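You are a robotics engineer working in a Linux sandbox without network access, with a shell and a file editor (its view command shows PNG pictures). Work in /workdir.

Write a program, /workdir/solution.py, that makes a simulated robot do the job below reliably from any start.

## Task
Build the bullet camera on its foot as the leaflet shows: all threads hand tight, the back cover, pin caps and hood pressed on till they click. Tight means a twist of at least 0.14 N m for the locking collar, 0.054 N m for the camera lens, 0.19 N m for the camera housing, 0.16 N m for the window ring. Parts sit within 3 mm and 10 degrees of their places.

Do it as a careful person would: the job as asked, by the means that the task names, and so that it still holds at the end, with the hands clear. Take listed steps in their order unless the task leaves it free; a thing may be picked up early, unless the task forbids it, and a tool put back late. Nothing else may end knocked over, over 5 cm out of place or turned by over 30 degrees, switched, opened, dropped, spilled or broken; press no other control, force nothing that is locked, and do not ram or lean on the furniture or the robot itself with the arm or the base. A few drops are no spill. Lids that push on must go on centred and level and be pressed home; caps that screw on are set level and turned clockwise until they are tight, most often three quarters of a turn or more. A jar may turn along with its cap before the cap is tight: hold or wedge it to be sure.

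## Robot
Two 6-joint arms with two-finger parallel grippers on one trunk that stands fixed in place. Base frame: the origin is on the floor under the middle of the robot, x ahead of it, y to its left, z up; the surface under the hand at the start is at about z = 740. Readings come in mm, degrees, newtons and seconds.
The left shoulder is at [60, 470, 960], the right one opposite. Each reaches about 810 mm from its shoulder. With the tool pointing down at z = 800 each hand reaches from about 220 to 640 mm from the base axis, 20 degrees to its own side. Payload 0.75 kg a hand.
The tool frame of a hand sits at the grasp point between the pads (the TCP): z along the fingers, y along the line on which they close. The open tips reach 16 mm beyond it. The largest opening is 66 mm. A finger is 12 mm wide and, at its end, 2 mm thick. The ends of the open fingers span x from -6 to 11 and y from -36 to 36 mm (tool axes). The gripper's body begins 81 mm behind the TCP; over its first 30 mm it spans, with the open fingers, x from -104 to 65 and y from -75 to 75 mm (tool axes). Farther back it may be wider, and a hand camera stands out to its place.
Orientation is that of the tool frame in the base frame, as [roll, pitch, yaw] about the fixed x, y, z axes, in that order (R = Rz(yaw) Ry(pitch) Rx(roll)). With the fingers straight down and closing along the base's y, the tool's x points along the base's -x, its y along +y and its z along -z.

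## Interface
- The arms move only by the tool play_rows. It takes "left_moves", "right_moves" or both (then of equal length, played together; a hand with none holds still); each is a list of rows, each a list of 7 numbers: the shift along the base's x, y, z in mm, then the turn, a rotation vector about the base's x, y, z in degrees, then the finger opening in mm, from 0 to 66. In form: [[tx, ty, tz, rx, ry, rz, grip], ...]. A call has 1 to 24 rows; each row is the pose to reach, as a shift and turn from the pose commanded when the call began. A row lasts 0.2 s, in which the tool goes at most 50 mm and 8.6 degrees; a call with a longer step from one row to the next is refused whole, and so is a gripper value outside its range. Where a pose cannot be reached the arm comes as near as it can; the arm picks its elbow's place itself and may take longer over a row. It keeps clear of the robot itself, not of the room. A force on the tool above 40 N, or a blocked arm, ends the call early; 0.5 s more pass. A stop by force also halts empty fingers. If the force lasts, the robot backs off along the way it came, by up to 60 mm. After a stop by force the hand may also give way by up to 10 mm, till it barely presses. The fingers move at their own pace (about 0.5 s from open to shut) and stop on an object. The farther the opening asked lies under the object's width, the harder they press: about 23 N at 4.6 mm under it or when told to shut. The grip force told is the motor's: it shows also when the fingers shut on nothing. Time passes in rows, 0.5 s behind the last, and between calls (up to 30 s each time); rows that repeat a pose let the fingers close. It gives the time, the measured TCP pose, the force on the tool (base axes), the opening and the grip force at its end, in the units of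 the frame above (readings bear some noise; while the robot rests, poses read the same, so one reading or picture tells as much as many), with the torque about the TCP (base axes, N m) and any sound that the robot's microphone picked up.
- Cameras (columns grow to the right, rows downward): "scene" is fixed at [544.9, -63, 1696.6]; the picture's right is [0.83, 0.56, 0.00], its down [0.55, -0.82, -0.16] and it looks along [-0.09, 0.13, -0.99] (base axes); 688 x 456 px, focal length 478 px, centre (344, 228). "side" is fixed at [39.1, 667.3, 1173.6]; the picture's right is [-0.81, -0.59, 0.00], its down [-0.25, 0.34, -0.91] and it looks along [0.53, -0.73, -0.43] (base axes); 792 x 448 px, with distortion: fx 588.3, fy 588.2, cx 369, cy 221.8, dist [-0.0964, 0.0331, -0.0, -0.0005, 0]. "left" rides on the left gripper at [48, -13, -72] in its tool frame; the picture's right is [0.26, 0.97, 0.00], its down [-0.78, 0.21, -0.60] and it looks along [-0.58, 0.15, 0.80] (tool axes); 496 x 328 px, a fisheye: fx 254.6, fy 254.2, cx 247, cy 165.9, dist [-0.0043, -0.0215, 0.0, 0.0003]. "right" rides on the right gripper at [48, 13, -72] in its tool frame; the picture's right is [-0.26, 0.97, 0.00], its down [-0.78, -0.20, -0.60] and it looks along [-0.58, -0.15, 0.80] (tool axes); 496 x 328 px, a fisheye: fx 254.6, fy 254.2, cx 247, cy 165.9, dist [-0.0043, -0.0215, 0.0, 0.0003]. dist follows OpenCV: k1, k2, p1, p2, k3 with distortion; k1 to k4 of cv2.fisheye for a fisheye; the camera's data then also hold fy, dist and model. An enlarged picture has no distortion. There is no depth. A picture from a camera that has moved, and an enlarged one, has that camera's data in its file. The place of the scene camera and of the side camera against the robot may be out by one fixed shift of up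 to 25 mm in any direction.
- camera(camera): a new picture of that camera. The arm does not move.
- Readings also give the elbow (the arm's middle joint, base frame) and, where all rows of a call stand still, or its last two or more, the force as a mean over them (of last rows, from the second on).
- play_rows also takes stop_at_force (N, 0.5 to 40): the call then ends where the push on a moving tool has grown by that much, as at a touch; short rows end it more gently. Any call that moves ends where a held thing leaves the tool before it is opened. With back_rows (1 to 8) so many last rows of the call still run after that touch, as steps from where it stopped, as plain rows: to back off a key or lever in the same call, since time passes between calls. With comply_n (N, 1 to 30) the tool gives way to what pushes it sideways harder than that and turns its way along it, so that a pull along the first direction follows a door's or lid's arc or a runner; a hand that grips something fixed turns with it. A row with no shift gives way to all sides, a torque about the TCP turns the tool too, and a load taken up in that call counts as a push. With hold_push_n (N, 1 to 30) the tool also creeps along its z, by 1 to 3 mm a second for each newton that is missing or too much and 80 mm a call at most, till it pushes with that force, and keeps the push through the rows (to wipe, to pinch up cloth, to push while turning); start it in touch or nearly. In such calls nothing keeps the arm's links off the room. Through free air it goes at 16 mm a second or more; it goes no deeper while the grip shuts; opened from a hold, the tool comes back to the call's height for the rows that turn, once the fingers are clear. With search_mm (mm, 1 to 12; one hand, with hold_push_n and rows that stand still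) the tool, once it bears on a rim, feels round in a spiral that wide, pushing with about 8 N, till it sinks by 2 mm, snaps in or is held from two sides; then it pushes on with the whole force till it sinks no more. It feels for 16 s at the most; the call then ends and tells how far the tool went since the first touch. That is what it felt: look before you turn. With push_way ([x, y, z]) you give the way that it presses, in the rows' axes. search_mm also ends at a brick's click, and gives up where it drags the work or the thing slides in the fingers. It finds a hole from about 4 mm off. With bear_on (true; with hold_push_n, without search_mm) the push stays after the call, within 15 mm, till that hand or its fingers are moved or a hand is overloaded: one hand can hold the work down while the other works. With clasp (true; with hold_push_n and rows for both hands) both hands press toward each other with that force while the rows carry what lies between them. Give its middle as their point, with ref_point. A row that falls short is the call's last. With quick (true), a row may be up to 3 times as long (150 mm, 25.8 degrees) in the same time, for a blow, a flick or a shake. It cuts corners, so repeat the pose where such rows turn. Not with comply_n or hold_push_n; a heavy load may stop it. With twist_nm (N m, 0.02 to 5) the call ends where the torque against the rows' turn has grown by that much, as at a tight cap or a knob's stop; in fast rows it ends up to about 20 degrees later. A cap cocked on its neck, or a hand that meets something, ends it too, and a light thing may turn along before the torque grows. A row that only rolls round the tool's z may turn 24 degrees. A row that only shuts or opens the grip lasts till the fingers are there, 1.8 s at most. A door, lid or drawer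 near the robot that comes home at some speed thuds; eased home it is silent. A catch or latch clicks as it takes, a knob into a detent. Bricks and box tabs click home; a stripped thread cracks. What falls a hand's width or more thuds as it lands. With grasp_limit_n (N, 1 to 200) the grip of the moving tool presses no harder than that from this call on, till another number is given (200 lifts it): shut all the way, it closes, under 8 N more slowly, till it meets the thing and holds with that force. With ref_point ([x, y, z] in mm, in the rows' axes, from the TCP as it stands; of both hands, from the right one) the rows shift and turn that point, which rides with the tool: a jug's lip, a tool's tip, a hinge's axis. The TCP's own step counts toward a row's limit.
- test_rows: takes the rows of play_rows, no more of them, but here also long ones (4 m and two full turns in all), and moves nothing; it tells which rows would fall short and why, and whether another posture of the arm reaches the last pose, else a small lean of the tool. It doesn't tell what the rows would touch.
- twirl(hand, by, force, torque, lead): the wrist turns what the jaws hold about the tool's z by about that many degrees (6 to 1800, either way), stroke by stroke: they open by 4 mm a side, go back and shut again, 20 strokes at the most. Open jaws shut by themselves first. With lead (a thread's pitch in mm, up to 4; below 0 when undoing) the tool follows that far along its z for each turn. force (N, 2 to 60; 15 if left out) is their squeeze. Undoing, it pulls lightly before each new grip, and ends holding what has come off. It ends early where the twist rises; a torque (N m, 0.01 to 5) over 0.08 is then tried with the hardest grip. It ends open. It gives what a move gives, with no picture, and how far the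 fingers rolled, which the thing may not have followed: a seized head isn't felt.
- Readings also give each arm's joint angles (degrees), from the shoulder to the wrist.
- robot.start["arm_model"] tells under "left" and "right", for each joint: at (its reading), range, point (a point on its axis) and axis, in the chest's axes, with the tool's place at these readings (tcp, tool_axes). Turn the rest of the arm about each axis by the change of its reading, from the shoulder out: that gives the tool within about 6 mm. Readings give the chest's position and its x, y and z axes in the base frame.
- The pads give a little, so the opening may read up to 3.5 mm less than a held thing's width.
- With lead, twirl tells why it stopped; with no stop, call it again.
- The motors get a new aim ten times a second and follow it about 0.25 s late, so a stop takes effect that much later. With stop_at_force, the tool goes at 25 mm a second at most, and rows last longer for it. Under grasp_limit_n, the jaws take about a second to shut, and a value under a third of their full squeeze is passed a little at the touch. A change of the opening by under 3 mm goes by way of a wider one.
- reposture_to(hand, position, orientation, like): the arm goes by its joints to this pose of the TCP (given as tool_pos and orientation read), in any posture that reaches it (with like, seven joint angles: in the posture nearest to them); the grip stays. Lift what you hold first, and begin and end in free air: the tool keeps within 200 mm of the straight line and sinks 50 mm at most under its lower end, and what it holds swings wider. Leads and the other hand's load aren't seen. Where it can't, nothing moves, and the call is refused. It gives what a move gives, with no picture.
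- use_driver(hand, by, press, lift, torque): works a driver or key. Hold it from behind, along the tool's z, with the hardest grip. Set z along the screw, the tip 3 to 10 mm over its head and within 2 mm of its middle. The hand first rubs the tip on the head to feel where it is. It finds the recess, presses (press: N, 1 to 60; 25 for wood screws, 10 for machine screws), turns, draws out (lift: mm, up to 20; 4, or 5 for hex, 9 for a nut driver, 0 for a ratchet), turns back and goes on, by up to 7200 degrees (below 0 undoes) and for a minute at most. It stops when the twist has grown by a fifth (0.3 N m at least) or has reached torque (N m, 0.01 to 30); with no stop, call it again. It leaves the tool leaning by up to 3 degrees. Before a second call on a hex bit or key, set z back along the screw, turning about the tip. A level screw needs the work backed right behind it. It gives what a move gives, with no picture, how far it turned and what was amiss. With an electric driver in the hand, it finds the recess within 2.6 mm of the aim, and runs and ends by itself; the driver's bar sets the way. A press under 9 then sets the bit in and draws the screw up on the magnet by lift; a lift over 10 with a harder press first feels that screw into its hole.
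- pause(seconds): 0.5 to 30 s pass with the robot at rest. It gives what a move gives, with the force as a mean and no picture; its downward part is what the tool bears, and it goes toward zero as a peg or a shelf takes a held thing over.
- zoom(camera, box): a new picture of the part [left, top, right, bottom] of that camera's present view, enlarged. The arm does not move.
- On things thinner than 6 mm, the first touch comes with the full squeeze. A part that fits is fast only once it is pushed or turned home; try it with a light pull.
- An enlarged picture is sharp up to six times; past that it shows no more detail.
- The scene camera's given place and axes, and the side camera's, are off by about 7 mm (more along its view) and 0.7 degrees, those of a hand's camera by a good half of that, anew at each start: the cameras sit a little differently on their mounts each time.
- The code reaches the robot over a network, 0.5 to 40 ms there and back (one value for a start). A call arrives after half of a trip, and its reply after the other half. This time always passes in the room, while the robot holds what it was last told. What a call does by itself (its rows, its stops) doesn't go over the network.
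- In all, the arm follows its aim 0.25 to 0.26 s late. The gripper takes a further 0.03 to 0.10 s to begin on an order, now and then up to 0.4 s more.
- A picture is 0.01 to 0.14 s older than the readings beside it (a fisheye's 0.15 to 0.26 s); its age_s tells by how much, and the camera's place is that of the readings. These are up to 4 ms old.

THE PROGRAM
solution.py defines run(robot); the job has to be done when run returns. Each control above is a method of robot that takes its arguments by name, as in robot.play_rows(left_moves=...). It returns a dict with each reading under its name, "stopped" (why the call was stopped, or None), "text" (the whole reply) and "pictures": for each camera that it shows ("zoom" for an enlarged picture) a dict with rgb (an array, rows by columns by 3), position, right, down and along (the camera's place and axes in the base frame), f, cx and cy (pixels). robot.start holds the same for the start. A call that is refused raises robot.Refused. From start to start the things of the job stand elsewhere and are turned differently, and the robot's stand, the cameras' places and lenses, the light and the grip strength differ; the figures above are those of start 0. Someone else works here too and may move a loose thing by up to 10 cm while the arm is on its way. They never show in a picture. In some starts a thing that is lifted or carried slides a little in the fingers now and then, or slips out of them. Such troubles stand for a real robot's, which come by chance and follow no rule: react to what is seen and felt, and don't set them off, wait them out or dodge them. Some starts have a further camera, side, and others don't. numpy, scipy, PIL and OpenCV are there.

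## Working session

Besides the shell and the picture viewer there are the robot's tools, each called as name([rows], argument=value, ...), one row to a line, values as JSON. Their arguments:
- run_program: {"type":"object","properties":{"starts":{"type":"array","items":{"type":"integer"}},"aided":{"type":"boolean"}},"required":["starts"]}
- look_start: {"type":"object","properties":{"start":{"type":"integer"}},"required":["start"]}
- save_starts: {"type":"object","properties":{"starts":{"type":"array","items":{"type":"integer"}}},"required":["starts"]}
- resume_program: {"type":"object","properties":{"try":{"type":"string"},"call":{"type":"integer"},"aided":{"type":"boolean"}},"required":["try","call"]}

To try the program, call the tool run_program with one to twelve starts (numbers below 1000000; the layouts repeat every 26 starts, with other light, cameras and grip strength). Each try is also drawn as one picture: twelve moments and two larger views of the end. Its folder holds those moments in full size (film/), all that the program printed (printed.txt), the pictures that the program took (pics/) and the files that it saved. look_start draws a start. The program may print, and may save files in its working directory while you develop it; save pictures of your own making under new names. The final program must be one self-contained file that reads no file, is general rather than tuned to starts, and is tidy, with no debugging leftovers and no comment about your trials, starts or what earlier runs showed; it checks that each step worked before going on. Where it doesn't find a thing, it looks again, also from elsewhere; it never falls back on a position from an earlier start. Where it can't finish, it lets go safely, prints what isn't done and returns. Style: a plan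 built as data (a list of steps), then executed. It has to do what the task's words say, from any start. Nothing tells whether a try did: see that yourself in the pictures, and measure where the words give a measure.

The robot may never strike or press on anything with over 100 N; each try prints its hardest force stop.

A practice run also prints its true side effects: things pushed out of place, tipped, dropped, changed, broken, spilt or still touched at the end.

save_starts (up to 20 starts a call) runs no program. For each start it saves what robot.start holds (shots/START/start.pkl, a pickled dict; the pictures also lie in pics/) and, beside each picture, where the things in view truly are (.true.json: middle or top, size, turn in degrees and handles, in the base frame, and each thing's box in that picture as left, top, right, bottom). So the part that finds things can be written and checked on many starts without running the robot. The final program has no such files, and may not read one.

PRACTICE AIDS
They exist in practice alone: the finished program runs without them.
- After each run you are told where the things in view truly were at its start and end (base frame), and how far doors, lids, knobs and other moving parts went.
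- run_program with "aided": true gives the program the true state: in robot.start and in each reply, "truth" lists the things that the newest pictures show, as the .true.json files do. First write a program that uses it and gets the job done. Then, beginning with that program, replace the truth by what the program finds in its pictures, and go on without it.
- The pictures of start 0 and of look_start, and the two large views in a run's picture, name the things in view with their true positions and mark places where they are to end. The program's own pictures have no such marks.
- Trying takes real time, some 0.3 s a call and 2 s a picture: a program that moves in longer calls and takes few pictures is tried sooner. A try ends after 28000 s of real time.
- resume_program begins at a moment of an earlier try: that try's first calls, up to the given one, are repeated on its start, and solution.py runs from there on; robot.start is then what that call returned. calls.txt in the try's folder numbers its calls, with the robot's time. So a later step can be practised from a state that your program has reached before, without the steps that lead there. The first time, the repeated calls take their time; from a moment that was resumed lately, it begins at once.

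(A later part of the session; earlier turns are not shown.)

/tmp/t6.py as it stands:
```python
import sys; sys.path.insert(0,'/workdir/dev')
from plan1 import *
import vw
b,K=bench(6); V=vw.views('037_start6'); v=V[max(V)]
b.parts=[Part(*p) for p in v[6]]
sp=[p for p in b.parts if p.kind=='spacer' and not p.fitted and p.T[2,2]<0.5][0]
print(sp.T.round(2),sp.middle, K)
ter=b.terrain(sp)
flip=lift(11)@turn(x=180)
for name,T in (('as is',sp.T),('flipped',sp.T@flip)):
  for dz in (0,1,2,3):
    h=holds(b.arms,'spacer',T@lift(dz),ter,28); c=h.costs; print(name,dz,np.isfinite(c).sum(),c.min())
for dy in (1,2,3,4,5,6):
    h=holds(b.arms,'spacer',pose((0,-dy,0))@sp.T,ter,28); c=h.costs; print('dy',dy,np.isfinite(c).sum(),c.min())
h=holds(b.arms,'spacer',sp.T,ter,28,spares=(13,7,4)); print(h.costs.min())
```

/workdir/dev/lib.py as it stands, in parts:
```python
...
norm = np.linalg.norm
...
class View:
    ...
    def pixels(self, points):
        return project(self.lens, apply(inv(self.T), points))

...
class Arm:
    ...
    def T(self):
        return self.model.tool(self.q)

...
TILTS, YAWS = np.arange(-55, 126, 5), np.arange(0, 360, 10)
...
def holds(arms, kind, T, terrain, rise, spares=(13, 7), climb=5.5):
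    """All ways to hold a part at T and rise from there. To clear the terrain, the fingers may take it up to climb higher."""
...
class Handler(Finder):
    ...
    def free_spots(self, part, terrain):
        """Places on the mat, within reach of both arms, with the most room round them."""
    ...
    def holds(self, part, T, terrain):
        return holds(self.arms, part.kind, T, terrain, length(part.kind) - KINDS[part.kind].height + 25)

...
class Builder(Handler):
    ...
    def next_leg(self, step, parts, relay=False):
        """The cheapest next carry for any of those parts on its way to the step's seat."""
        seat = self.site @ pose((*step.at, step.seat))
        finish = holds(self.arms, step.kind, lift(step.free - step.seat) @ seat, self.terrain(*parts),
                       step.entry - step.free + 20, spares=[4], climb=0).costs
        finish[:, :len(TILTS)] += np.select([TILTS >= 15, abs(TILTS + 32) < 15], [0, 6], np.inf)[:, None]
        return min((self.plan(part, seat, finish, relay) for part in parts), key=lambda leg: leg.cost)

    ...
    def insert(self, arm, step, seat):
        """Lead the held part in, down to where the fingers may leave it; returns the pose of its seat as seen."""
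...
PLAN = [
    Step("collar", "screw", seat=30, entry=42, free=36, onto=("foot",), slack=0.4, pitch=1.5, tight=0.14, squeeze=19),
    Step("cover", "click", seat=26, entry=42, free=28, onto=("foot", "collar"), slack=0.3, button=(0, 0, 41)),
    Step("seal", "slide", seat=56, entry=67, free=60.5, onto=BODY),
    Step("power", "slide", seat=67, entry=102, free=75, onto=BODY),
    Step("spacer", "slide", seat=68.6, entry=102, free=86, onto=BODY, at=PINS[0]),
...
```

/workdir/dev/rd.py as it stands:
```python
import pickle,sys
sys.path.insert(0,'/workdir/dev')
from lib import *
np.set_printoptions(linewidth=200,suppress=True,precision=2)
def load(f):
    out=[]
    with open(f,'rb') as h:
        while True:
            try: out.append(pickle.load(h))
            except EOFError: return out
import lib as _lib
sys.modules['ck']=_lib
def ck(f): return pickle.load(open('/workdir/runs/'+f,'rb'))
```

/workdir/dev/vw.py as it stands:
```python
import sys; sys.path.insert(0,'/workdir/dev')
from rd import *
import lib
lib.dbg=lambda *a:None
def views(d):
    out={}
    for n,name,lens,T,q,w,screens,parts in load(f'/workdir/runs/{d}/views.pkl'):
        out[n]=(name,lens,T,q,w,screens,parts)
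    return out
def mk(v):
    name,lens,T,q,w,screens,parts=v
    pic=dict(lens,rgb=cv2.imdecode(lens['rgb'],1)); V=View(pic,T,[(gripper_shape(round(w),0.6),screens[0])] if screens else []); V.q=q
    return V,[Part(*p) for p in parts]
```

```bash
cd /workdir; cat >> /tmp/t6.py <<'E'
h=holds(b.arms,'spacer',sp.T,ter,28)
for a,i,j in zip(*np.nonzero(np.isfinite(h.costs))): print((a,int(TILTS[i]) if i<len(TILTS) else 'E',int(YAWS[j]),round(h.costs[a,i,j],1)),end='')
print(); print(b.free_spots(sp,ter))
leg=b.next_leg(PLAN[8],[sp]); print(leg.cost)
sp.T=sp.T@flip; leg=b.next_leg(PLAN[8],[sp]); print(leg.cost,leg.last)
E
python /tmp/t6.py | tail -4 | sed 's/np.int64//g; s/np.float64//g'; python - <<'E'
import sys; sys.path.insert(0,'/workdir/dev')
from vw import *
ims=[]
for run,ns in (('037_start15',(7,8,90,97,98)),('037_start6',(7,8)),('037_start18',(9,10,115))):
    V=views(run)
    for n in ns:
        v,parts=mk(V[n]); 
        c=min([p for p in parts if p.kind=='spacer'],key=lambda p:norm(v.pixels(p.middle)-248)); u=np.clip(v.pixels(c.middle),70,426).astype(int)
        ims.append(cv2.resize(v.rgb[u[1]-70:u[1]+70,u[0]-70:u[0]+70,::-1],(245,245),interpolation=cv2.INTER_CUBIC))
cv2.imwrite('/tmp/a.png',np.vstack([np.hstack(ims[:5]),np.hstack(ims[5:])]))
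E
```

```text
((1), 80, 90, (7.6))((1), 85, 90, (6.7))((1), 85, 100, (10.8))((1), 90, 90, (6.0))((1), 90, 100, (9.0))((1), 95, 90, (5.9))((1), 95, 100, (8.7))((1), 100, 90, (6.0))((1), 100, 100, (8.4))((1), 100, 110, (19.2))((1), 105, 90, (10.1))((1), 105, 100, (8.3))((1), 105, 110, (18.1))((1), 110, 90, (10.2))((1), 110, 100, (10.7))((1), 110, 110, (17.8))((1), 115, 90, (11.1))((1), 115, 100, (11.2))((1), 115, 110, (13.7))((1), 120, 90, (11.4))((1), 120, 100, (11.7))((1), 120, 110, (13.7))((1), 125, 90, (11.8))((1), 125, 100, (16.0))
[array([-170.,   34.,    0.]), array([-114.,   26.,    0.])]
20.99405936177327
12.647724224390062 True
```

View /tmp/a.png

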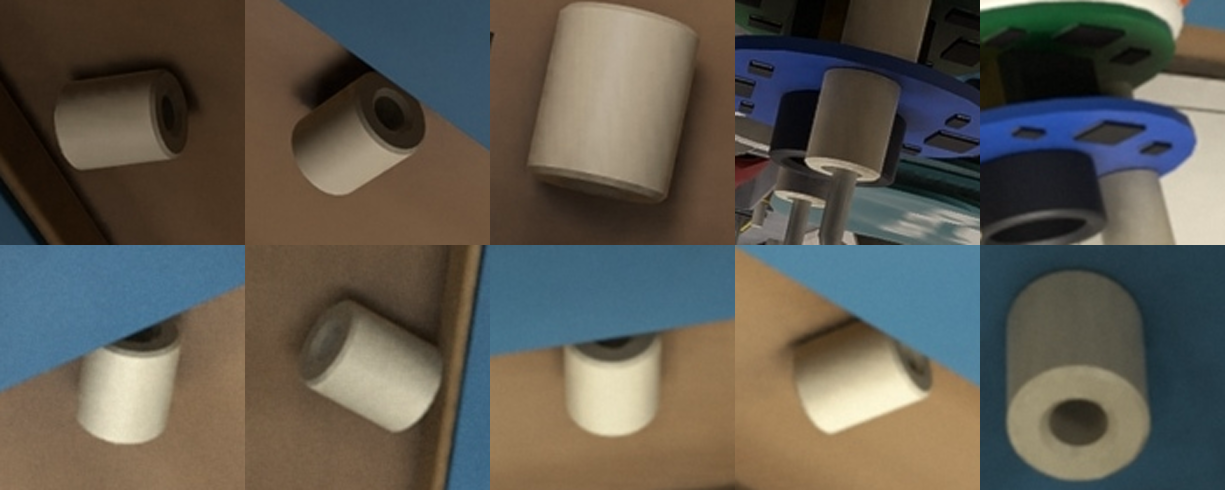

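```bash
cd /workdir; wc -l src/*.py dev/*.py | tail -50
```

```text
     8 dev/build.py
    51 dev/cal1.py
    23 dev/calchk.py
    13 dev/calls.py
    19 dev/chk.py
    34 dev/col1.py
    17 dev/det1.py
    21 dev/det2.py
    18 dev/det3.py
    22 dev/draw.py
     4 dev/ed.py
    83 dev/exp.py
    31 dev/fing1.py
    55 dev/fing2.py
    29 dev/fitplay.py
    39 dev/held1.py
   115 dev/kin.py
    29 dev/kin2.py
    46 dev/kin3.py
    32 dev/lead1.py
    20 dev/lead2.py
  2300 dev/lib.py
    44 dev/loc1.py
    12 dev/m1.py
    14 dev/mont.py
    57 dev/plan1.py
    40 dev/plant.py
    18 dev/plot.py
    27 dev/prof.py
    18 dev/prof2.py
    13 dev/rd.py
    35 dev/replay.py
    47 dev/resid.py
    19 dev/ser.py
    11 dev/show.py
     1 dev/sub.py
    26 dev/sv.py
    10 dev/tab.py
    13 dev/thr.py
    13 dev/vw.py
     8 dev/x_a.py
    11 dev/x_b.py
    34 dev/x_base.py
    16 dev/x_c.py
    16 dev/x_d.py
    13 dev/x_f.py
    26 dev/x_play.py
    48 dev/x_s.py
    12 dev/yawt.py
  5892 total
```

```bash
cd /workdir; cat src/l_fitting.py
```

```text
# ---------------------------------------------------------------- putting parts on

@dataclass(frozen=True)
class Step:
    """One part of the leaflet. Heights are those of the part's lowest face over the mat."""
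    kind: str
    finish: str                             # "slide", "click" or "screw"
    seat: float
    entry: float                            # where it first has to be centred
    free: float                             # how far down the fingers bring it
    onto: tuple                             # the parts by which it is centred
    slack: float = 0.6                      # how well, in mm
    at: tuple = (0, 0)
    pitch: float = 0.0
    tight: float = 0.0                      # the twist that is asked, in N m
    squeeze: float = 0.0                    # N with which the fingers slip at about twice that twist
    button: tuple = ()                      # where on the part a fingertip presses it home


class Strokes:
    """Turns a part about its upright axis with a leaning hand.

    The foot is loose in its nest, so a stroke must never rise. It is rehearsed in free air, piece
    by piece, and each piece is trimmed by what it missed; on the part it runs a little lower.
    Fingers that slip round a tight part would roll it aside, so a stroke ends where the part
    resists, and the next few are short.
    """

    def __init__(self, step, arm, tilt, first, last):
        self.step, self.arm, self.tilt = step, arm, tilt
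        self.yaws = np.linspace(first, last, (first - last) // 7 + 2)
        self.advance = 0.85 * step.pitch * (first - last) / 360
        self.trims = np.zeros((4, 3))
        self.drags = np.zeros(3)            # the twist that the joints' friction shows at the end of each piece
        self.stiff = []                     # for each stroke on the part, whether it met more than the twist that is asked

    @property
    def resisted(self):
        return sum(self.stiff[-4:])

    def tools(self, point):
        return np.array([pose(point) @ grasp_pose(0, yaw, self.tilt) for yaw in self.yaws])

    def pieces(self, point):
        """The commands of a stroke, cut where the shoulder turns back, and with a short first piece."""
        path = self.arm.model.joints(self.tools(point))
        commands, _ = self.arm.aims(list(path), PLAY * np.sign(path[1] - path[0]), path[0])
        turning = path[:, 1].argmin()
        self.arm.command = self.arm.steady
        return np.split(np.array(commands[1:]), [3, turning] if 4 < turning < len(path) - 2 else [3])

    def play(self, commands, shift, **options):
        self.arm.play(list(pose(self.arm.model.base[:3, :3].T @ shift) @ commands), **options)

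    def rehearse(self, point):
        arm = self.arm
        arm.steady = arm.command
        for _ in range(2):
            for i, commands in enumerate(self.pieces(point)):
                self.play(commands, self.trims[i])
                dbg("swing", False, i, 0, -arm.miss(point), self.trims[i], arm.width, arm.reading("moment")[2])
                self.trims[i] += 0.8 * arm.miss(point)
                self.drags[i] += arm.reading("moment")[2] / 2
            self.swing_back(point)

    def swing(self, point):
        """Turn the gripped part; returns the share of a stroke that was made."""
        arm, limit, rows = self.arm, 1.2 * self.step.tight, 0
        for i, commands in enumerate(self.pieces(point)[:1 if self.resisted else None]):
            self.play(commands, self.trims[i] - 2.5 * UP, twist_nm=limit)
            miss, twist = arm.miss(point), arm.reading("moment")[2] - self.drags[i]
            dbg("swing", True, i, int(bool(arm.reply["stopped"])), -miss, self.trims[i], arm.width, twist)
            if arm.reply["stopped"]:
                break
            rows += len(commands)
            self.trims[i] += np.r_[0.3 * miss[:2], min(miss[2] + 1, 0)]
            if miss[2] < -3 or twist > 0.13:
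                break
        self.stiff.append(bool(arm.reply["stopped"]) or twist > max(limit, 0.15))
        return rows / (len(self.yaws) - 1)

    def swing_back(self, point):
        tools, trim = self.tools(point)[::-1], self.trims[-1]
        tools[:, :3, 3] += np.linspace(0, 1, len(tools))[:, None] * trim
        path = self.arm.model.joints(tools)
        self.arm.follow(list(path[min(norm(path - self.arm.q, axis=1).argmin() + 1, len(path) - 1):]), pace=1.2)
        trim += 0.5 * np.clip(self.arm.miss(point), -3, 3)

    def make(self, point):
        """Grip the part at that point of its axis, turn it and swing back; returns the share of a stroke that was made."""
        arm, kind = self.arm, self.step.kind
        if not arm.settle(point, across=1.3, band=(-1.2, 1.2)):
            raise Trouble(f"the fingers do not get to the {kind}")
        arm.close(self.step.squeeze)
        gripped = abs(arm.width - KINDS[kind].width) < 3.5 and abs(arm.miss(point)[2]) < 4
        share = self.swing(point) if gripped else 0
        arm.grip(opening_for(kind, 9))
        if gripped:
            self.swing_back(point)
        return share


class Builder(Handler):
    """Puts the parts on, one by one."""

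    placed = None                           # the part that lies on the camera and is not yet fast

    def sight_stack(self, arm, step, point, size):
        """Look at a point near the foot with both hands; returns the pictures and the foot's pose for this arm."""
        arm.shift(np.zeros(3))
        own, side = views = [arm.view(point, size), self.other(arm).view(point - 12 * UP, size + 12)]
        side.screens += own.screens
        side.slop = 2.5, 2.5
        parts, shape = [p for p in self.parts if p.fitted and p.kind in step.onto], Shape()
        for part in parts:
            shape.include(part.shape, inv(parts[-1].T) @ part.T)
        for search in (4, 10):
            found = fit(shape, views, parts[-1].T, (search / 3, search / 3, 0.8, 0.4, 0.4, 1), search, self.screens(*parts))
            if found.share > 0.6:
                break
        side.T = pose(-found.shifts[1]) @ side.T
        own.slop = side.slop = 0.03, 1.2
        dbg("stack", shape, found, parts[-1].T, views)
        if found.share < 0.4:
            raise Trouble("the camera's body is not where it was")
        seen = found.T @ inv(parts[-1].T) @ self.site
        site = pose((*seen[:2, 3], 0)) @ turn(z=yaw_of(seen))
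        for part in self.parts:
            if part.fitted or part is self.placed:
                part.T = site @ inv(self.site) @ part.T
        self.site = site
        return views, seen

    def sight_placed(self, arm, step):
        """Look at the part that lies on the camera; returns the foot's pose, and the part's pose on the foot."""
        part = self.placed
        views, foot = self.sight_stack(arm, step, part.middle - UP * 4, 40 + 0.2 * length(part.kind))
        T, others = foot @ inv(self.site) @ part.T, self.screens(part)
        sigma = 0.8, 0.8, 2, 2, 2, 2 if KINDS[part.kind].symmetry else 0.01
        found = fit(part.shape, views, T, sigma, 2, others)
        if found.share < 0.6:
            heights = np.arange(step.seat - 2, step.entry + 2, 0.5)[:, None]
            _, T = match(part.kind, views, T[:3, :3], apply(foot, (*step.at, 0) + UP * heights), others, 4)
            found = max(found, fit(part.shape, views, T, sigma, 2, others), key=lambda f: f.share)
        dbg("placed", part.kind, found, part.T, views)
        if found.share < 0.4:
            raise Lost(f"the {part.kind} is not where it was put")
        part.T = self.site @ inv(foot) @ found.T
        return foot, inv(foot) @ found.T

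    def next_leg(self, step, parts, relay=False):
        """The cheapest next carry for any of those parts on its way to the step's seat."""
        seat = self.site @ pose((*step.at, step.seat))
        finish = holds(self.arms, step.kind, lift(step.free - step.seat) @ seat, self.terrain(*parts),
                       step.entry - step.free + 20, spares=[4], climb=0).costs
        finish[:, :len(TILTS)] += np.select([TILTS >= 15, abs(TILTS + 32) < 15], [0, 6], np.inf)[:, None]
        return min((self.plan(part, seat, finish, relay) for part in parts), key=lambda leg: leg.cost)

    def loose(self, *kinds):
        return [p for p in self.parts if not p.fitted and p.kind in (kinds or KINDS)]

    def make_way(self, parts):
        """A carry that takes off a neighbour which keeps the fingers from one of those parts."""
        legs = []
        for part, other in itertools.product(parts, self.loose()):
            if other is not part and other.kind not in STANDS and norm(other.middle - part.middle) < 170:
                freed = self.holds(part, part.T, self.terrain(part, other)).costs.min()
                if np.isfinite(freed):
                    legs.append((freed, self.next_leg(last_step(other.kind), [other], relay=True)))
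        leg = min(legs, key=lambda option: option[0] + option[1].cost, default=(0, None))[1]
        if leg is None or not np.isfinite(leg.cost):
            raise Trouble(f"no hand can take the {parts[0].kind}")
        return leg

    def next_clearing(self):
        """A carry that moves out a part which the growing camera would put out of reach; None if there is no such part."""
        legs, shut_in = [], []
        for part in self.loose(*set(KINDS) - set(STANDS)):
            step = last_step(part.kind)
            stack = [Part(s.kind, self.site @ pose((*s.at, s.seat))) for s in PLAN[:PLAN.index(step)]]
            later = self.holds(part, part.T, Terrain([p for p in self.parts if p is not part] + stack, self.clutter)).costs.min()
            if later > 8 and later >= self.holds(part, part.T, self.terrain(part)).costs.min() + 4:
                legs.append(self.next_leg(step, [part], relay=True))
                shut_in += [part] * (not np.isfinite(legs[-1].cost))
        if len(legs) > len(shut_in):
            return min(legs, key=lambda leg: leg.cost)
        with contextlib.suppress(Trouble):
            return self.make_way(shut_in) if shut_in else None

    def clear_ahead(self):
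        for _ in range(10):
            leg = self.next_clearing()
            if leg is None:
                return
            dbg("plan", leg)
            if self.pick(leg):
                self.set_down(leg.arm, leg.goal)

    def fetch(self, step):
        """Get a part into a hand that can put it on; returns the arm and the part's seat on the foot."""
        parts = self.loose(step.kind)
        if not parts:
            raise Lost(f"no {step.kind} is in sight")
        for _ in range(9):
            leg = self.next_leg(step, parts)
            if not np.isfinite(leg.cost):
                leg = self.make_way(parts)
            dbg("plan", leg)
            if self.pick(leg):
                if leg.last:
                    return leg.arm, inv(self.site) @ leg.goal
                self.set_down(leg.arm, leg.goal)
        raise Trouble(f"the {step.kind} could not be brought into a fit grasp")

    def hover(self, arm, step, seat):
        """Hold the part level over its entry; returns the pose of its seat as seen."""
        part, goal = arm.held, self.site @ seat
        for i in range(4):
            tools = [lift(z - step.seat) @ goal @ inv(arm.hold) for z in (step.entry + 12, step.free)]
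            if not within_limits(arm, np.array(tools), 4):
                raise Trouble(f"the {part.kind} has turned too far in the fingers")
            self.travel(arm, tools[0])
            self.watch(arm, tools)
            if i == 0:
                self.sight(arm)
            views, foot = self.sight_stack(arm, step, goal[:3, 3] + UP * (step.entry - step.seat), 32 + 0.4 * length(part.kind))
            self.measure_held(arm, views)
            goal = foot @ seat
            if norm(gap(part.T, goal)[3:]) < 1.8 + 0.4 * i:
                break
        return goal

    def insert(self, arm, step, seat):
        """Lead the held part in, down to where the fingers may leave it; returns the pose of its seat as seen."""
        part = arm.held
        for _ in range(6):
            goal = self.hover(arm, step, seat)
            point, entry = arm.hold[:3, 3], goal[:3, 3] + UP * (step.entry - step.seat)
            arm.settle(entry + 7 * UP, point, across=1.5, band=(-3, 6), tries=5)
            arm.settle(entry + 3 * UP, point, across=step.slack, band=(-1.5, 1.5))
            left = arm.lower(goal[:3, 3] + UP * (step.free - step.seat), point, sweep=1.2, tries=8)
            views, foot = self.sight_stack(arm, step, apply(arm.T, point), 48)
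            self.measure_held(arm, views)
            off = gap(foot @ seat, part.T)
            dbg("inserted", left, off)
            if off[2] < min(step.free + 2.5, step.entry - 0.4) - step.seat and norm(off[:2]) < 2.5 and norm(off[3:5]) < 7:
                return foot @ seat
            arm.glide(lift(step.entry - step.seat - off[2] + 8) @ arm.T)
        raise Trouble(f"the {step.kind} does not go in")

    @property
    def caught(self):
        return self.sounds[-1:] == ["snap"]

    def click(self, arm, goal, point, most):
        """Press straight down with a point of the tool, harder and harder, till a catch is heard."""
        for force in range(3, most + 1, 3):
            if not self.caught:
                q = arm.model.joints(pose(arm.miss(goal, point) * (1, 1, 0)) @ arm.T)
                arm.play([arm.bearing(q, force, point)] * 3)
                dbg("press", force, -arm.miss(goal, point), arm.reading("force"), self.sounds)
        arm.play([arm.bearing(arm.q, 1.5, point)] * 2)

    def press(self, step):
        """Press the placed part home with the shut fingertips."""
        part, terrain = self.placed, self.terrain()
        rows = (TILTS >= 15) & (TILTS <= 45)
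        poses = (pose(apply(part.T, step.button)) @ TURNS[rows] @ pose(GRIP - TIP)).reshape(-1, 4, 4)
        costs = [np.maximum(strain(arm, poses), strain(arm, lift(20) @ poses)) + 12 * (1 + poses[:, 2, 2])
                 + 20 * (terrain.room(lift(1.5) @ poses, 0) == 0) for arm in self.arms]
        hand, best = np.unravel_index(np.argmin(costs), np.shape(costs))
        arm = self.arms[hand]
        arm.grip(0, grasp_limit_n=FULL)
        self.travel(arm, lift(12) @ poses[best])
        self.watch(arm, [arm.T, poses[best]])
        foot, placed = self.sight_placed(arm, step)
        point = apply(foot @ placed, step.button)
        arm.settle(point + 3 * UP, TIP, across=0.7, band=(-1.5, 1.5))
        arm.lower(point - UP, TIP, tries=1)
        self.click(arm, point, TIP, 21)
        arm.glide(lift(15) @ arm.T)
        arm.grip(opening_for(part.kind))
        return arm

    def stroke_plan(self, step):
        """The longest strokes round the placed part that an arm can make with ease."""
        terrain, options = self.terrain(self.placed), []
        poses = pose(self.site[:3, 3]) @ lift(step.seat + KINDS[step.kind].height) @ TURNS
        for arm, (tilt, row) in itertools.product(self.arms, zip(TILTS, poses)):
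            if 10 <= tilt <= 45:
                costs = np.maximum(strain(arm, row), strain(arm, lift(14) @ row))
                fine = costs < 4.2
                room = terrain.room(row[fine], opening_for(step.kind, 9))
                costs[fine] += 3 * (room < 3)
                fine[fine] = room > 0
                for first, count in itertools.product(np.flatnonzero(fine), range(4, 12)):
                    span = (first - np.arange(count + 1)) % len(YAWS)
                    if fine[span].all():
                        worth = count - 0.7 * costs[span].mean() - 0.7 * costs[span].max() - (tilt / 25) ** 2
                        options.append((worth, arm, tilt, YAWS[first], YAWS[first] - 10 * count))
        if not options:
            raise Trouble(f"no hand can turn the {step.kind}")
        return Strokes(step, *max(options, key=lambda option: option[0])[1:])

    def screw(self, step):
        """Turn the placed part in strokes till it is down and has twice resisted, or the fingers only slip on it."""
        part, height, strokes = self.placed, KINDS[step.kind].height, self.stroke_plan(step)
        arm, point, advance = strokes.arm, apply(part.T, UP * height), strokes.advance
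        dbg("strokes", arm.hand, strokes.tilt, strokes.yaws[0], strokes.yaws[-1])
        arm.opening = opening_for(step.kind, 9)
        self.travel(arm, strokes.tools(point + 12 * UP)[0])
        self.watch(arm, strokes.tools(point))
        strokes.rehearse(point + 12 * UP)
        arm.glide(strokes.tools(point + 3 * UP)[0])
        before, made, idle = np.inf, 0, 0
        for _ in range(24):
            foot, placed = self.sight_placed(arm, step)
            left = placed[2, 3] - step.seat
            part.T = self.site @ lift(placed[2, 3])
            idle = idle + made * advance if before - left < 0.4 * made * advance else 0
            tight = strokes.resisted > 1 + (left > 1.3) or idle > 1.5 + 2 * (left > 1.3)
            dbg("thread", left, idle, strokes.resisted)
            if tight:
                break
            before, made = left, 0
            for depth in np.clip(np.arange(0, 0.8, advance), 0, max(left, 0)):
                made += strokes.make(apply(foot @ placed, UP * (height - depth)))
                if strokes.resisted > 1:
                    break
        arm.glide(within_reach(arm, lift(length(part.kind) - height + 15) @ arm.T))
        if left > 2 or not tight:
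            raise Trouble(f"the {part.kind} does not run down its thread")

    def bring(self, step):
        """Fetch a part, lead it in and let go of it."""
        arm, seat = self.fetch(step)
        part = arm.held
        self.sounds.clear()
        goal = self.insert(arm, step, seat)
        if step.finish == "click" and KINDS[step.kind].width > 20:
            self.click(arm, goal[:3, 3], arm.hold[:3, 3], 15)
        self.let_go(arm, 8, 14)
        self.placed = part
        part.T = self.site @ seat @ lift(0 if step.finish == "slide" or self.caught else step.free - step.seat)
        return arm

    def put_on(self, step):
        """Do one step of the leaflet, or what is left of it."""
        arm = self.bring(step) if self.placed is None else self.face_stack(step)
        part = self.placed
        _, placed = self.sight_placed(arm, step)
        if step.finish == "click" and not self.caught:
            _, placed = self.sight_placed(self.press(step), step)
        off = gap(pose((*step.at, step.seat)), placed)
        if step.finish == "screw":
            self.screw(step)
        elif norm(off[:3]) > 2.5 or step.finish == "click" and not self.caught and off[2] > 0.5:
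            self.placed = None if step.finish == "slide" else part
            raise Trouble(f"the {part.kind} is not down on its seat")
        part.T = self.site @ pose((*step.at, step.seat)) @ turn(z=yaw_of(placed))
        part.fitted, self.placed = True, None

    def face_stack(self, step):
        """Bring both hands to where they see the step's place; returns the nearer one."""
        point = self.site[:3, 3] + UP * step.seat
        arm = min(self.arms, key=lambda arm: norm(arm.model.base[:3, 3] - point))
        arm.opening = WIDEST
        eye = within_reach(arm, eye_pose(arm, point + 20 * UP, 190, heading(arm, point), 29, 25))
        self.travel(arm, eye)
        self.watch(arm, [eye])
        self.sight(arm)
        return arm

    def recover(self, step, attempt):
        """After a mishap: empty the hands, and find out anew where everything is."""
        for arm in sorted(self.arms, key=lambda arm: arm.T[2, 3]):
            if arm.held:
                self.put_aside(arm)
            else:
                arm.grip(max(opening_for(step.kind, 8), int(arm.width)))
            self.park(arm)
        if self.placed is None or attempt > 1:
            lying_on_camera = [p for p in self.parts if not p.fitted and p.T[2, 3] > 20]
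            self.placed = None
            self.survey(attempt)
            if step.kind in self.missing() or lying_on_camera:
                self.seek_on_stack(step)

    def seek_on_stack(self, step):
        """See whether the step's part lies on the camera."""
        self.parts = [p for p in self.parts if p.fitted or p.T[2, 3] < 20]
        self.placed = Part(step.kind, self.site @ pose((*step.at, step.free)))
        self.parts.append(self.placed)
        try:
            self.sight_placed(self.face_stack(step), step)
        except Lost:
            self.parts.remove(self.placed)
            self.placed = None
```

```bash
cd /workdir; cat src/m_plan.py src/z_run.py; cat dev/build.py; cat dev/x_f.py dev/sub.py; cat dev/exp.py
```

```text
# ---------------------------------------------------------------- the job

BODY = ("foot", "collar", "cover")
PLAN = [
    Step("collar", "screw", seat=30, entry=42, free=36, onto=("foot",), slack=0.4, pitch=1.5, tight=0.14, squeeze=19),
    Step("cover", "click", seat=26, entry=42, free=28, onto=("foot", "collar"), slack=0.3, button=(0, 0, 41)),
    Step("seal", "slide", seat=56, entry=67, free=60.5, onto=BODY),
    Step("power", "slide", seat=67, entry=102, free=75, onto=BODY),
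    Step("spacer", "slide", seat=68.6, entry=102, free=86, onto=BODY, at=PINS[0]),
    Step("spacer", "slide", seat=68.6, entry=102, free=86, onto=BODY, at=PINS[1]),
    Step("sensor", "slide", seat=79.6, entry=102, free=83, onto=BODY),
    Step("spacer", "slide", seat=81.2, entry=102, free=90, onto=BODY, at=PINS[0]),
    Step("spacer", "slide", seat=81.2, entry=102, free=90, onto=BODY, at=PINS[1]),
    Step("lens", "screw", seat=83.8, entry=89.6, free=86.5, onto=("sensor",), slack=0.3, pitch=1, tight=0.054, squeeze=15),
    Step("infrared", "slide", seat=92.4, entry=109.8, free=95, onto=BODY, slack=0.5),
    Step("cap", "click", seat=94.5, entry=102, free=96.5, onto=BODY, at=PINS[0], slack=0.5, button=(0, 0, 12)),
    Step("cap", "click", seat=94.5, entry=102, free=96.5, onto=BODY, at=PINS[1], slack=0.5, button=(0, 0, 12)),
    Step("housing", "screw", seat=60.4, entry=106.5, free=64.3, onto=BODY, slack=0.8, pitch=1.5, tight=0.19, squeeze=16),
    Step("window", "screw", seat=108.7, entry=114.4, free=112.3, onto=("housing",), slack=0.4, pitch=1.5, tight=0.16, squeeze=14),
    Step("hood", "click", seat=98.5, entry=124.7, free=101.5, onto=("housing", "window"), slack=0.4, button=(-28.4, 0, 28.5)),
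]
ATTEMPTS = 6


def last_step(kind):
    return [step for step in PLAN if step.kind == kind][-1]


def carry_out(builder, step):
    """Do a step, and after a mishap sort things out and try again."""
    for attempt in range(ATTEMPTS):
        try:
            if attempt:
                builder.recover(step, attempt)
            if step is PLAN[0]:
                builder.clear_ahead()
            return builder.put_on(step)
        except (Trouble, builder.robot.Refused) as trouble:
            print(f"{step.kind}: {trouble}")
            dbg("TROUBLE", trouble)
    raise Trouble(f"the {step.kind} could not be put on")


def leave(builder):
    """Lay down what the hands hold, and take them away from the work."""
    for arm in builder.arms:
        with contextlib.suppress(Trouble, builder.robot.Refused):
            if arm.held:
                builder.put_aside(arm)
            builder.park(arm)
def run(robot):
    builder, to_do = Builder(robot), list(PLAN)
    try:
        builder.take_stock()
        while to_do:
            carry_out(builder, to_do[0])
            to_do.pop(0)
        print("The camera is built.")
    except (Trouble, robot.Refused) as trouble:
        print(f"Stopped: {trouble}. Not put on: {', '.join(step.kind for step in to_do)}.")
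    leave(builder)
import sys,glob,os
src=sorted(glob.glob('/workdir/src/*.py'))
def cat(files): return '\n\n'.join(open(f).read().rstrip()+'\n' for f in files)
lib=[f for f in src if not os.path.basename(f).startswith('z_')]
open('/workdir/dev/lib.py','w').write(cat(lib))
if len(sys.argv)>1:
    extra=[f for f in src if os.path.basename(f).startswith('z_')] if sys.argv[1]=='final' else sys.argv[1:]
    open('/workdir/solution.py','w').write(cat(lib+extra))
import os,resource
START=int(os.getcwd().split('start')[-1])
exec(open('/workdir/dev/sub.py').read())
def run2(robot):
    b=Builder(robot); G['b']=b; b.K=kit_origin(robot); t0=time.time()
    def stamp(*a): log('=====',*a,'t',robot.last.get('time'),'call',robot.n,'cpu %.0f real %.0f rss %d'%(time.process_time(),time.time()-t0,resource.getrusage(0).ru_maxrss/1000))
    try:
        stamp(-1,'survey'); b.take_stock(); log('missing',b.missing())
        for i in SUB.get(START,DEFAULT):
            stamp(i,PLAN[i].kind); carry_out(b,PLAN[i])
        log('DONE')
    except Trouble as e: log('GAVE UP',e)
    leave(b); stamp(99,'end')
SUB={}; DEFAULT=range(16)


# ---- dev helpers
import pickle,sys,time,traceback
np.set_printoptions(linewidth=200,suppress=True,precision=2)
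G={}
NAME={'sealing ring':'seal','power board':'power','sensor board':'sensor','infrared board':'infrared','short spacer':'spacer','locking collar':'collar','back cover':'cover','camera lens':'lens','pin cap':'cap','camera housing':'housing','window ring':'window','sun hood':'hood'}
def log(*a):
    with open('log.txt','a') as f: print(*[round(float(x),2) if isinstance(x,float) else x for x in a],file=f)
_n=[0]
def snap(view,items,name='',others=()):
    im=np.ascontiguousarray(view.rgb.copy())
    for k,(s,T) in enumerate(items):
        p,t,g=view.edges_of(s,T,[o for j,o in enumerate(items) if j!=k]+list(others))
        if not len(p): continue
        u,n=view.normals(apply(T,p),t@T[:3,:3].T); o,c=view.offsets(u,n,2)
        for q,oo,cc in zip(u,o,c):
            cv2.circle(im,(int(round(q[0]*8)),int(round(q[1]*8))),5,(0,255,0) if cc>0 and abs(oo)<1.3 else (255,0,255),-1,cv2.LINE_AA,3)
    if not hasattr(view,'num'):
        _n[0]+=1; view.num=_n[0]; view.name=name
        with open('views.pkl','ab') as f: pickle.dump((_n[0],name,dict(view.lens,rgb=cv2.imencode('.jpg',view.rgb,[1,97])[1]),view.T,getattr(view,'q',None),getattr(view,'width',None),[T for s,T in view.screens],[(p.kind,p.T,p.fitted) for p in G['b'].parts] if 'b' in G else []),f)
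    cv2.imwrite(f'v{view.num:03d}_{view.name}.jpg',im[...,::-1],[1,90])
    return view.num
def truth_of(reply,K):
    out=[]
    for t in reply.get('truth',[]):
        if t['name'] in NAME:
            n=NAME[t['name']]; out.append((n,pose(np.array(t['centre'])-K-UP*t['size'][2]/2)@turn(z=t['yaw']+90),t['tilt']))
    return out
def tru(kind,near):
    b=G['b']
    if b.K is None: return ''
    L=[(norm(T[:3,3]-near),'%.0f %.0f %.1f y%.0f t%d'%(*T[:3,3],yaw_of(T),t)) for n,T,t in truth_of({'truth':b.robot.truths},b.K) if n==kind]
    return 'TRUE '+min(L)[1] if L else ''
def dbg(tag,*a):
    b=G.get('b')
    if a and isinstance(a[-1],list) and a[-1] and isinstance(a[-1][0],View):
        what,f,T,views=a; shape=SHAPES[what] if isinstance(what,str) else what; ns=[]
        for view,sh in zip(views,f.shifts):
            view.items=getattr(view,'items',[])+[(shape,f.T if tag=='stack' else pose(sh)@f.T)]; ns.append(snap(view,view.items,tag))
        log(f'{tag} v{ns[0]}',what if isinstance(what,str) else '','%.2f/%d'%(f.share,f.count),gap(T,f.T).round(1),'at',f.T[:3,3].round(1),'tilt %.1f'%angle(f.T[:3,2],UP),tru(what,f.T[:3,3]) if isinstance(what,str) else f.shifts[-1].round(1))
    elif tag=='plan':
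        l=a[0]; G_=inv(l.part.T)@l.tool; log('plan',l.part.kind,l.part.middle.round(),'tilt %.0f'%angle(l.part.T[:3,2],UP),'cost %.1f'%l.cost,l.arm.hand,'lean %.0f grasp %.0f'%(angle(l.tool[:3,2],-UP),angle(G_[:3,2],-UP)*np.sign(-G_[2,0])),'w',l.width,l.opening,'LAST' if l.last else 'to %s t%.0f'%(l.goal[:3,3].round(),angle(l.goal[:3,2],UP)),'t',b.robot.last.get('time'))
    elif tag=='found':
        for p in a: log('found',p.kind,'q%.2f'%p.quality,p.middle.round(),'t%.0f y%.0f'%(angle(p.T[:3,2],UP),yaw_of(p.T)),tru(p.kind,p.T[:3,3]))
    else: log(tag,*[tru(x.kind,x.T[:3,3]) if isinstance(x,Part) else x for x in a])
def kit_origin(robot):
    if 'truth' not in robot.start: return None
    return np.array([t for t in robot.start['truth'] if t['name']=='sensor board'][0]['centre'])-[395,255,763]+[530,20,750.]
def lean(r): return {**{k:v for k,v in r.items() if k not in('pictures','text')},'pictures':{c:{k:v for k,v in p.items() if k!='rgb'} for c,p in (r.get('pictures') or {}).items()}}
class Spy:
    def __init__(s,robot): s.r=robot; s.start=s.last=robot.start; s.Refused=robot.Refused; s.n=0; s.truths=list(robot.start.get('truth',[])); pickle.dump(lean(robot.start),open('start.pkl','wb'))
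    def __getattr__(s,name):
        def call(**kw):
            r=getattr(s.r,name)(**kw); s.n+=1; s.last={**s.last,**r}
            if r.get('truth'):
                new=r['truth']; many=('short spacer','pin cap')
                s.truths=new+[t for t in s.truths if not any(u['name']==t['name'] and (t['name'] not in many or norm(np.subtract(u['centre'],t['centre']))<6) for u in new)][:40]
            if r.get('heard'): log('HEARD',r['heard'])
            if r.get('stopped'): log('STOPPED',r['stopped'])
            with open('calls.pkl','ab') as f: pickle.dump((s.n,name,kw,lean(r)),f)
            return r
        return call
def _ck():
    import types
    m=types.ModuleType('ck'); sys.modules['ck']=m
    for n,c in list(globals().items()):
        if isinstance(c,type) and c.__module__ in(__name__,'ck'):
            c.__module__='ck'; setattr(m,n,c)
def save(b,tag):
    _ck(); r=b.robot; b.calls=r.n; b.robot=None
    for a in b.arms: a.robot=None
    pickle.dump(b,open(f'ck_{tag}.pkl','wb')); b.robot=r
    for a in b.arms: a.robot=r
    log('CHECKPOINT',tag,'call',r.n,'t',r.last.get('time'))
def restore(robot,f):
    _ck(); b=pickle.load(open('/workdir/runs/'+f,'rb')); b.robot=robot; robot.n=getattr(b,'calls',0); G['b']=b
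    for a in b.arms: a.robot=robot
    b.site=getattr(b,'site',pose())
    return b
def run(robot):
    try: run2(Spy(robot))
    except Exception: log(traceback.format_exc())
```

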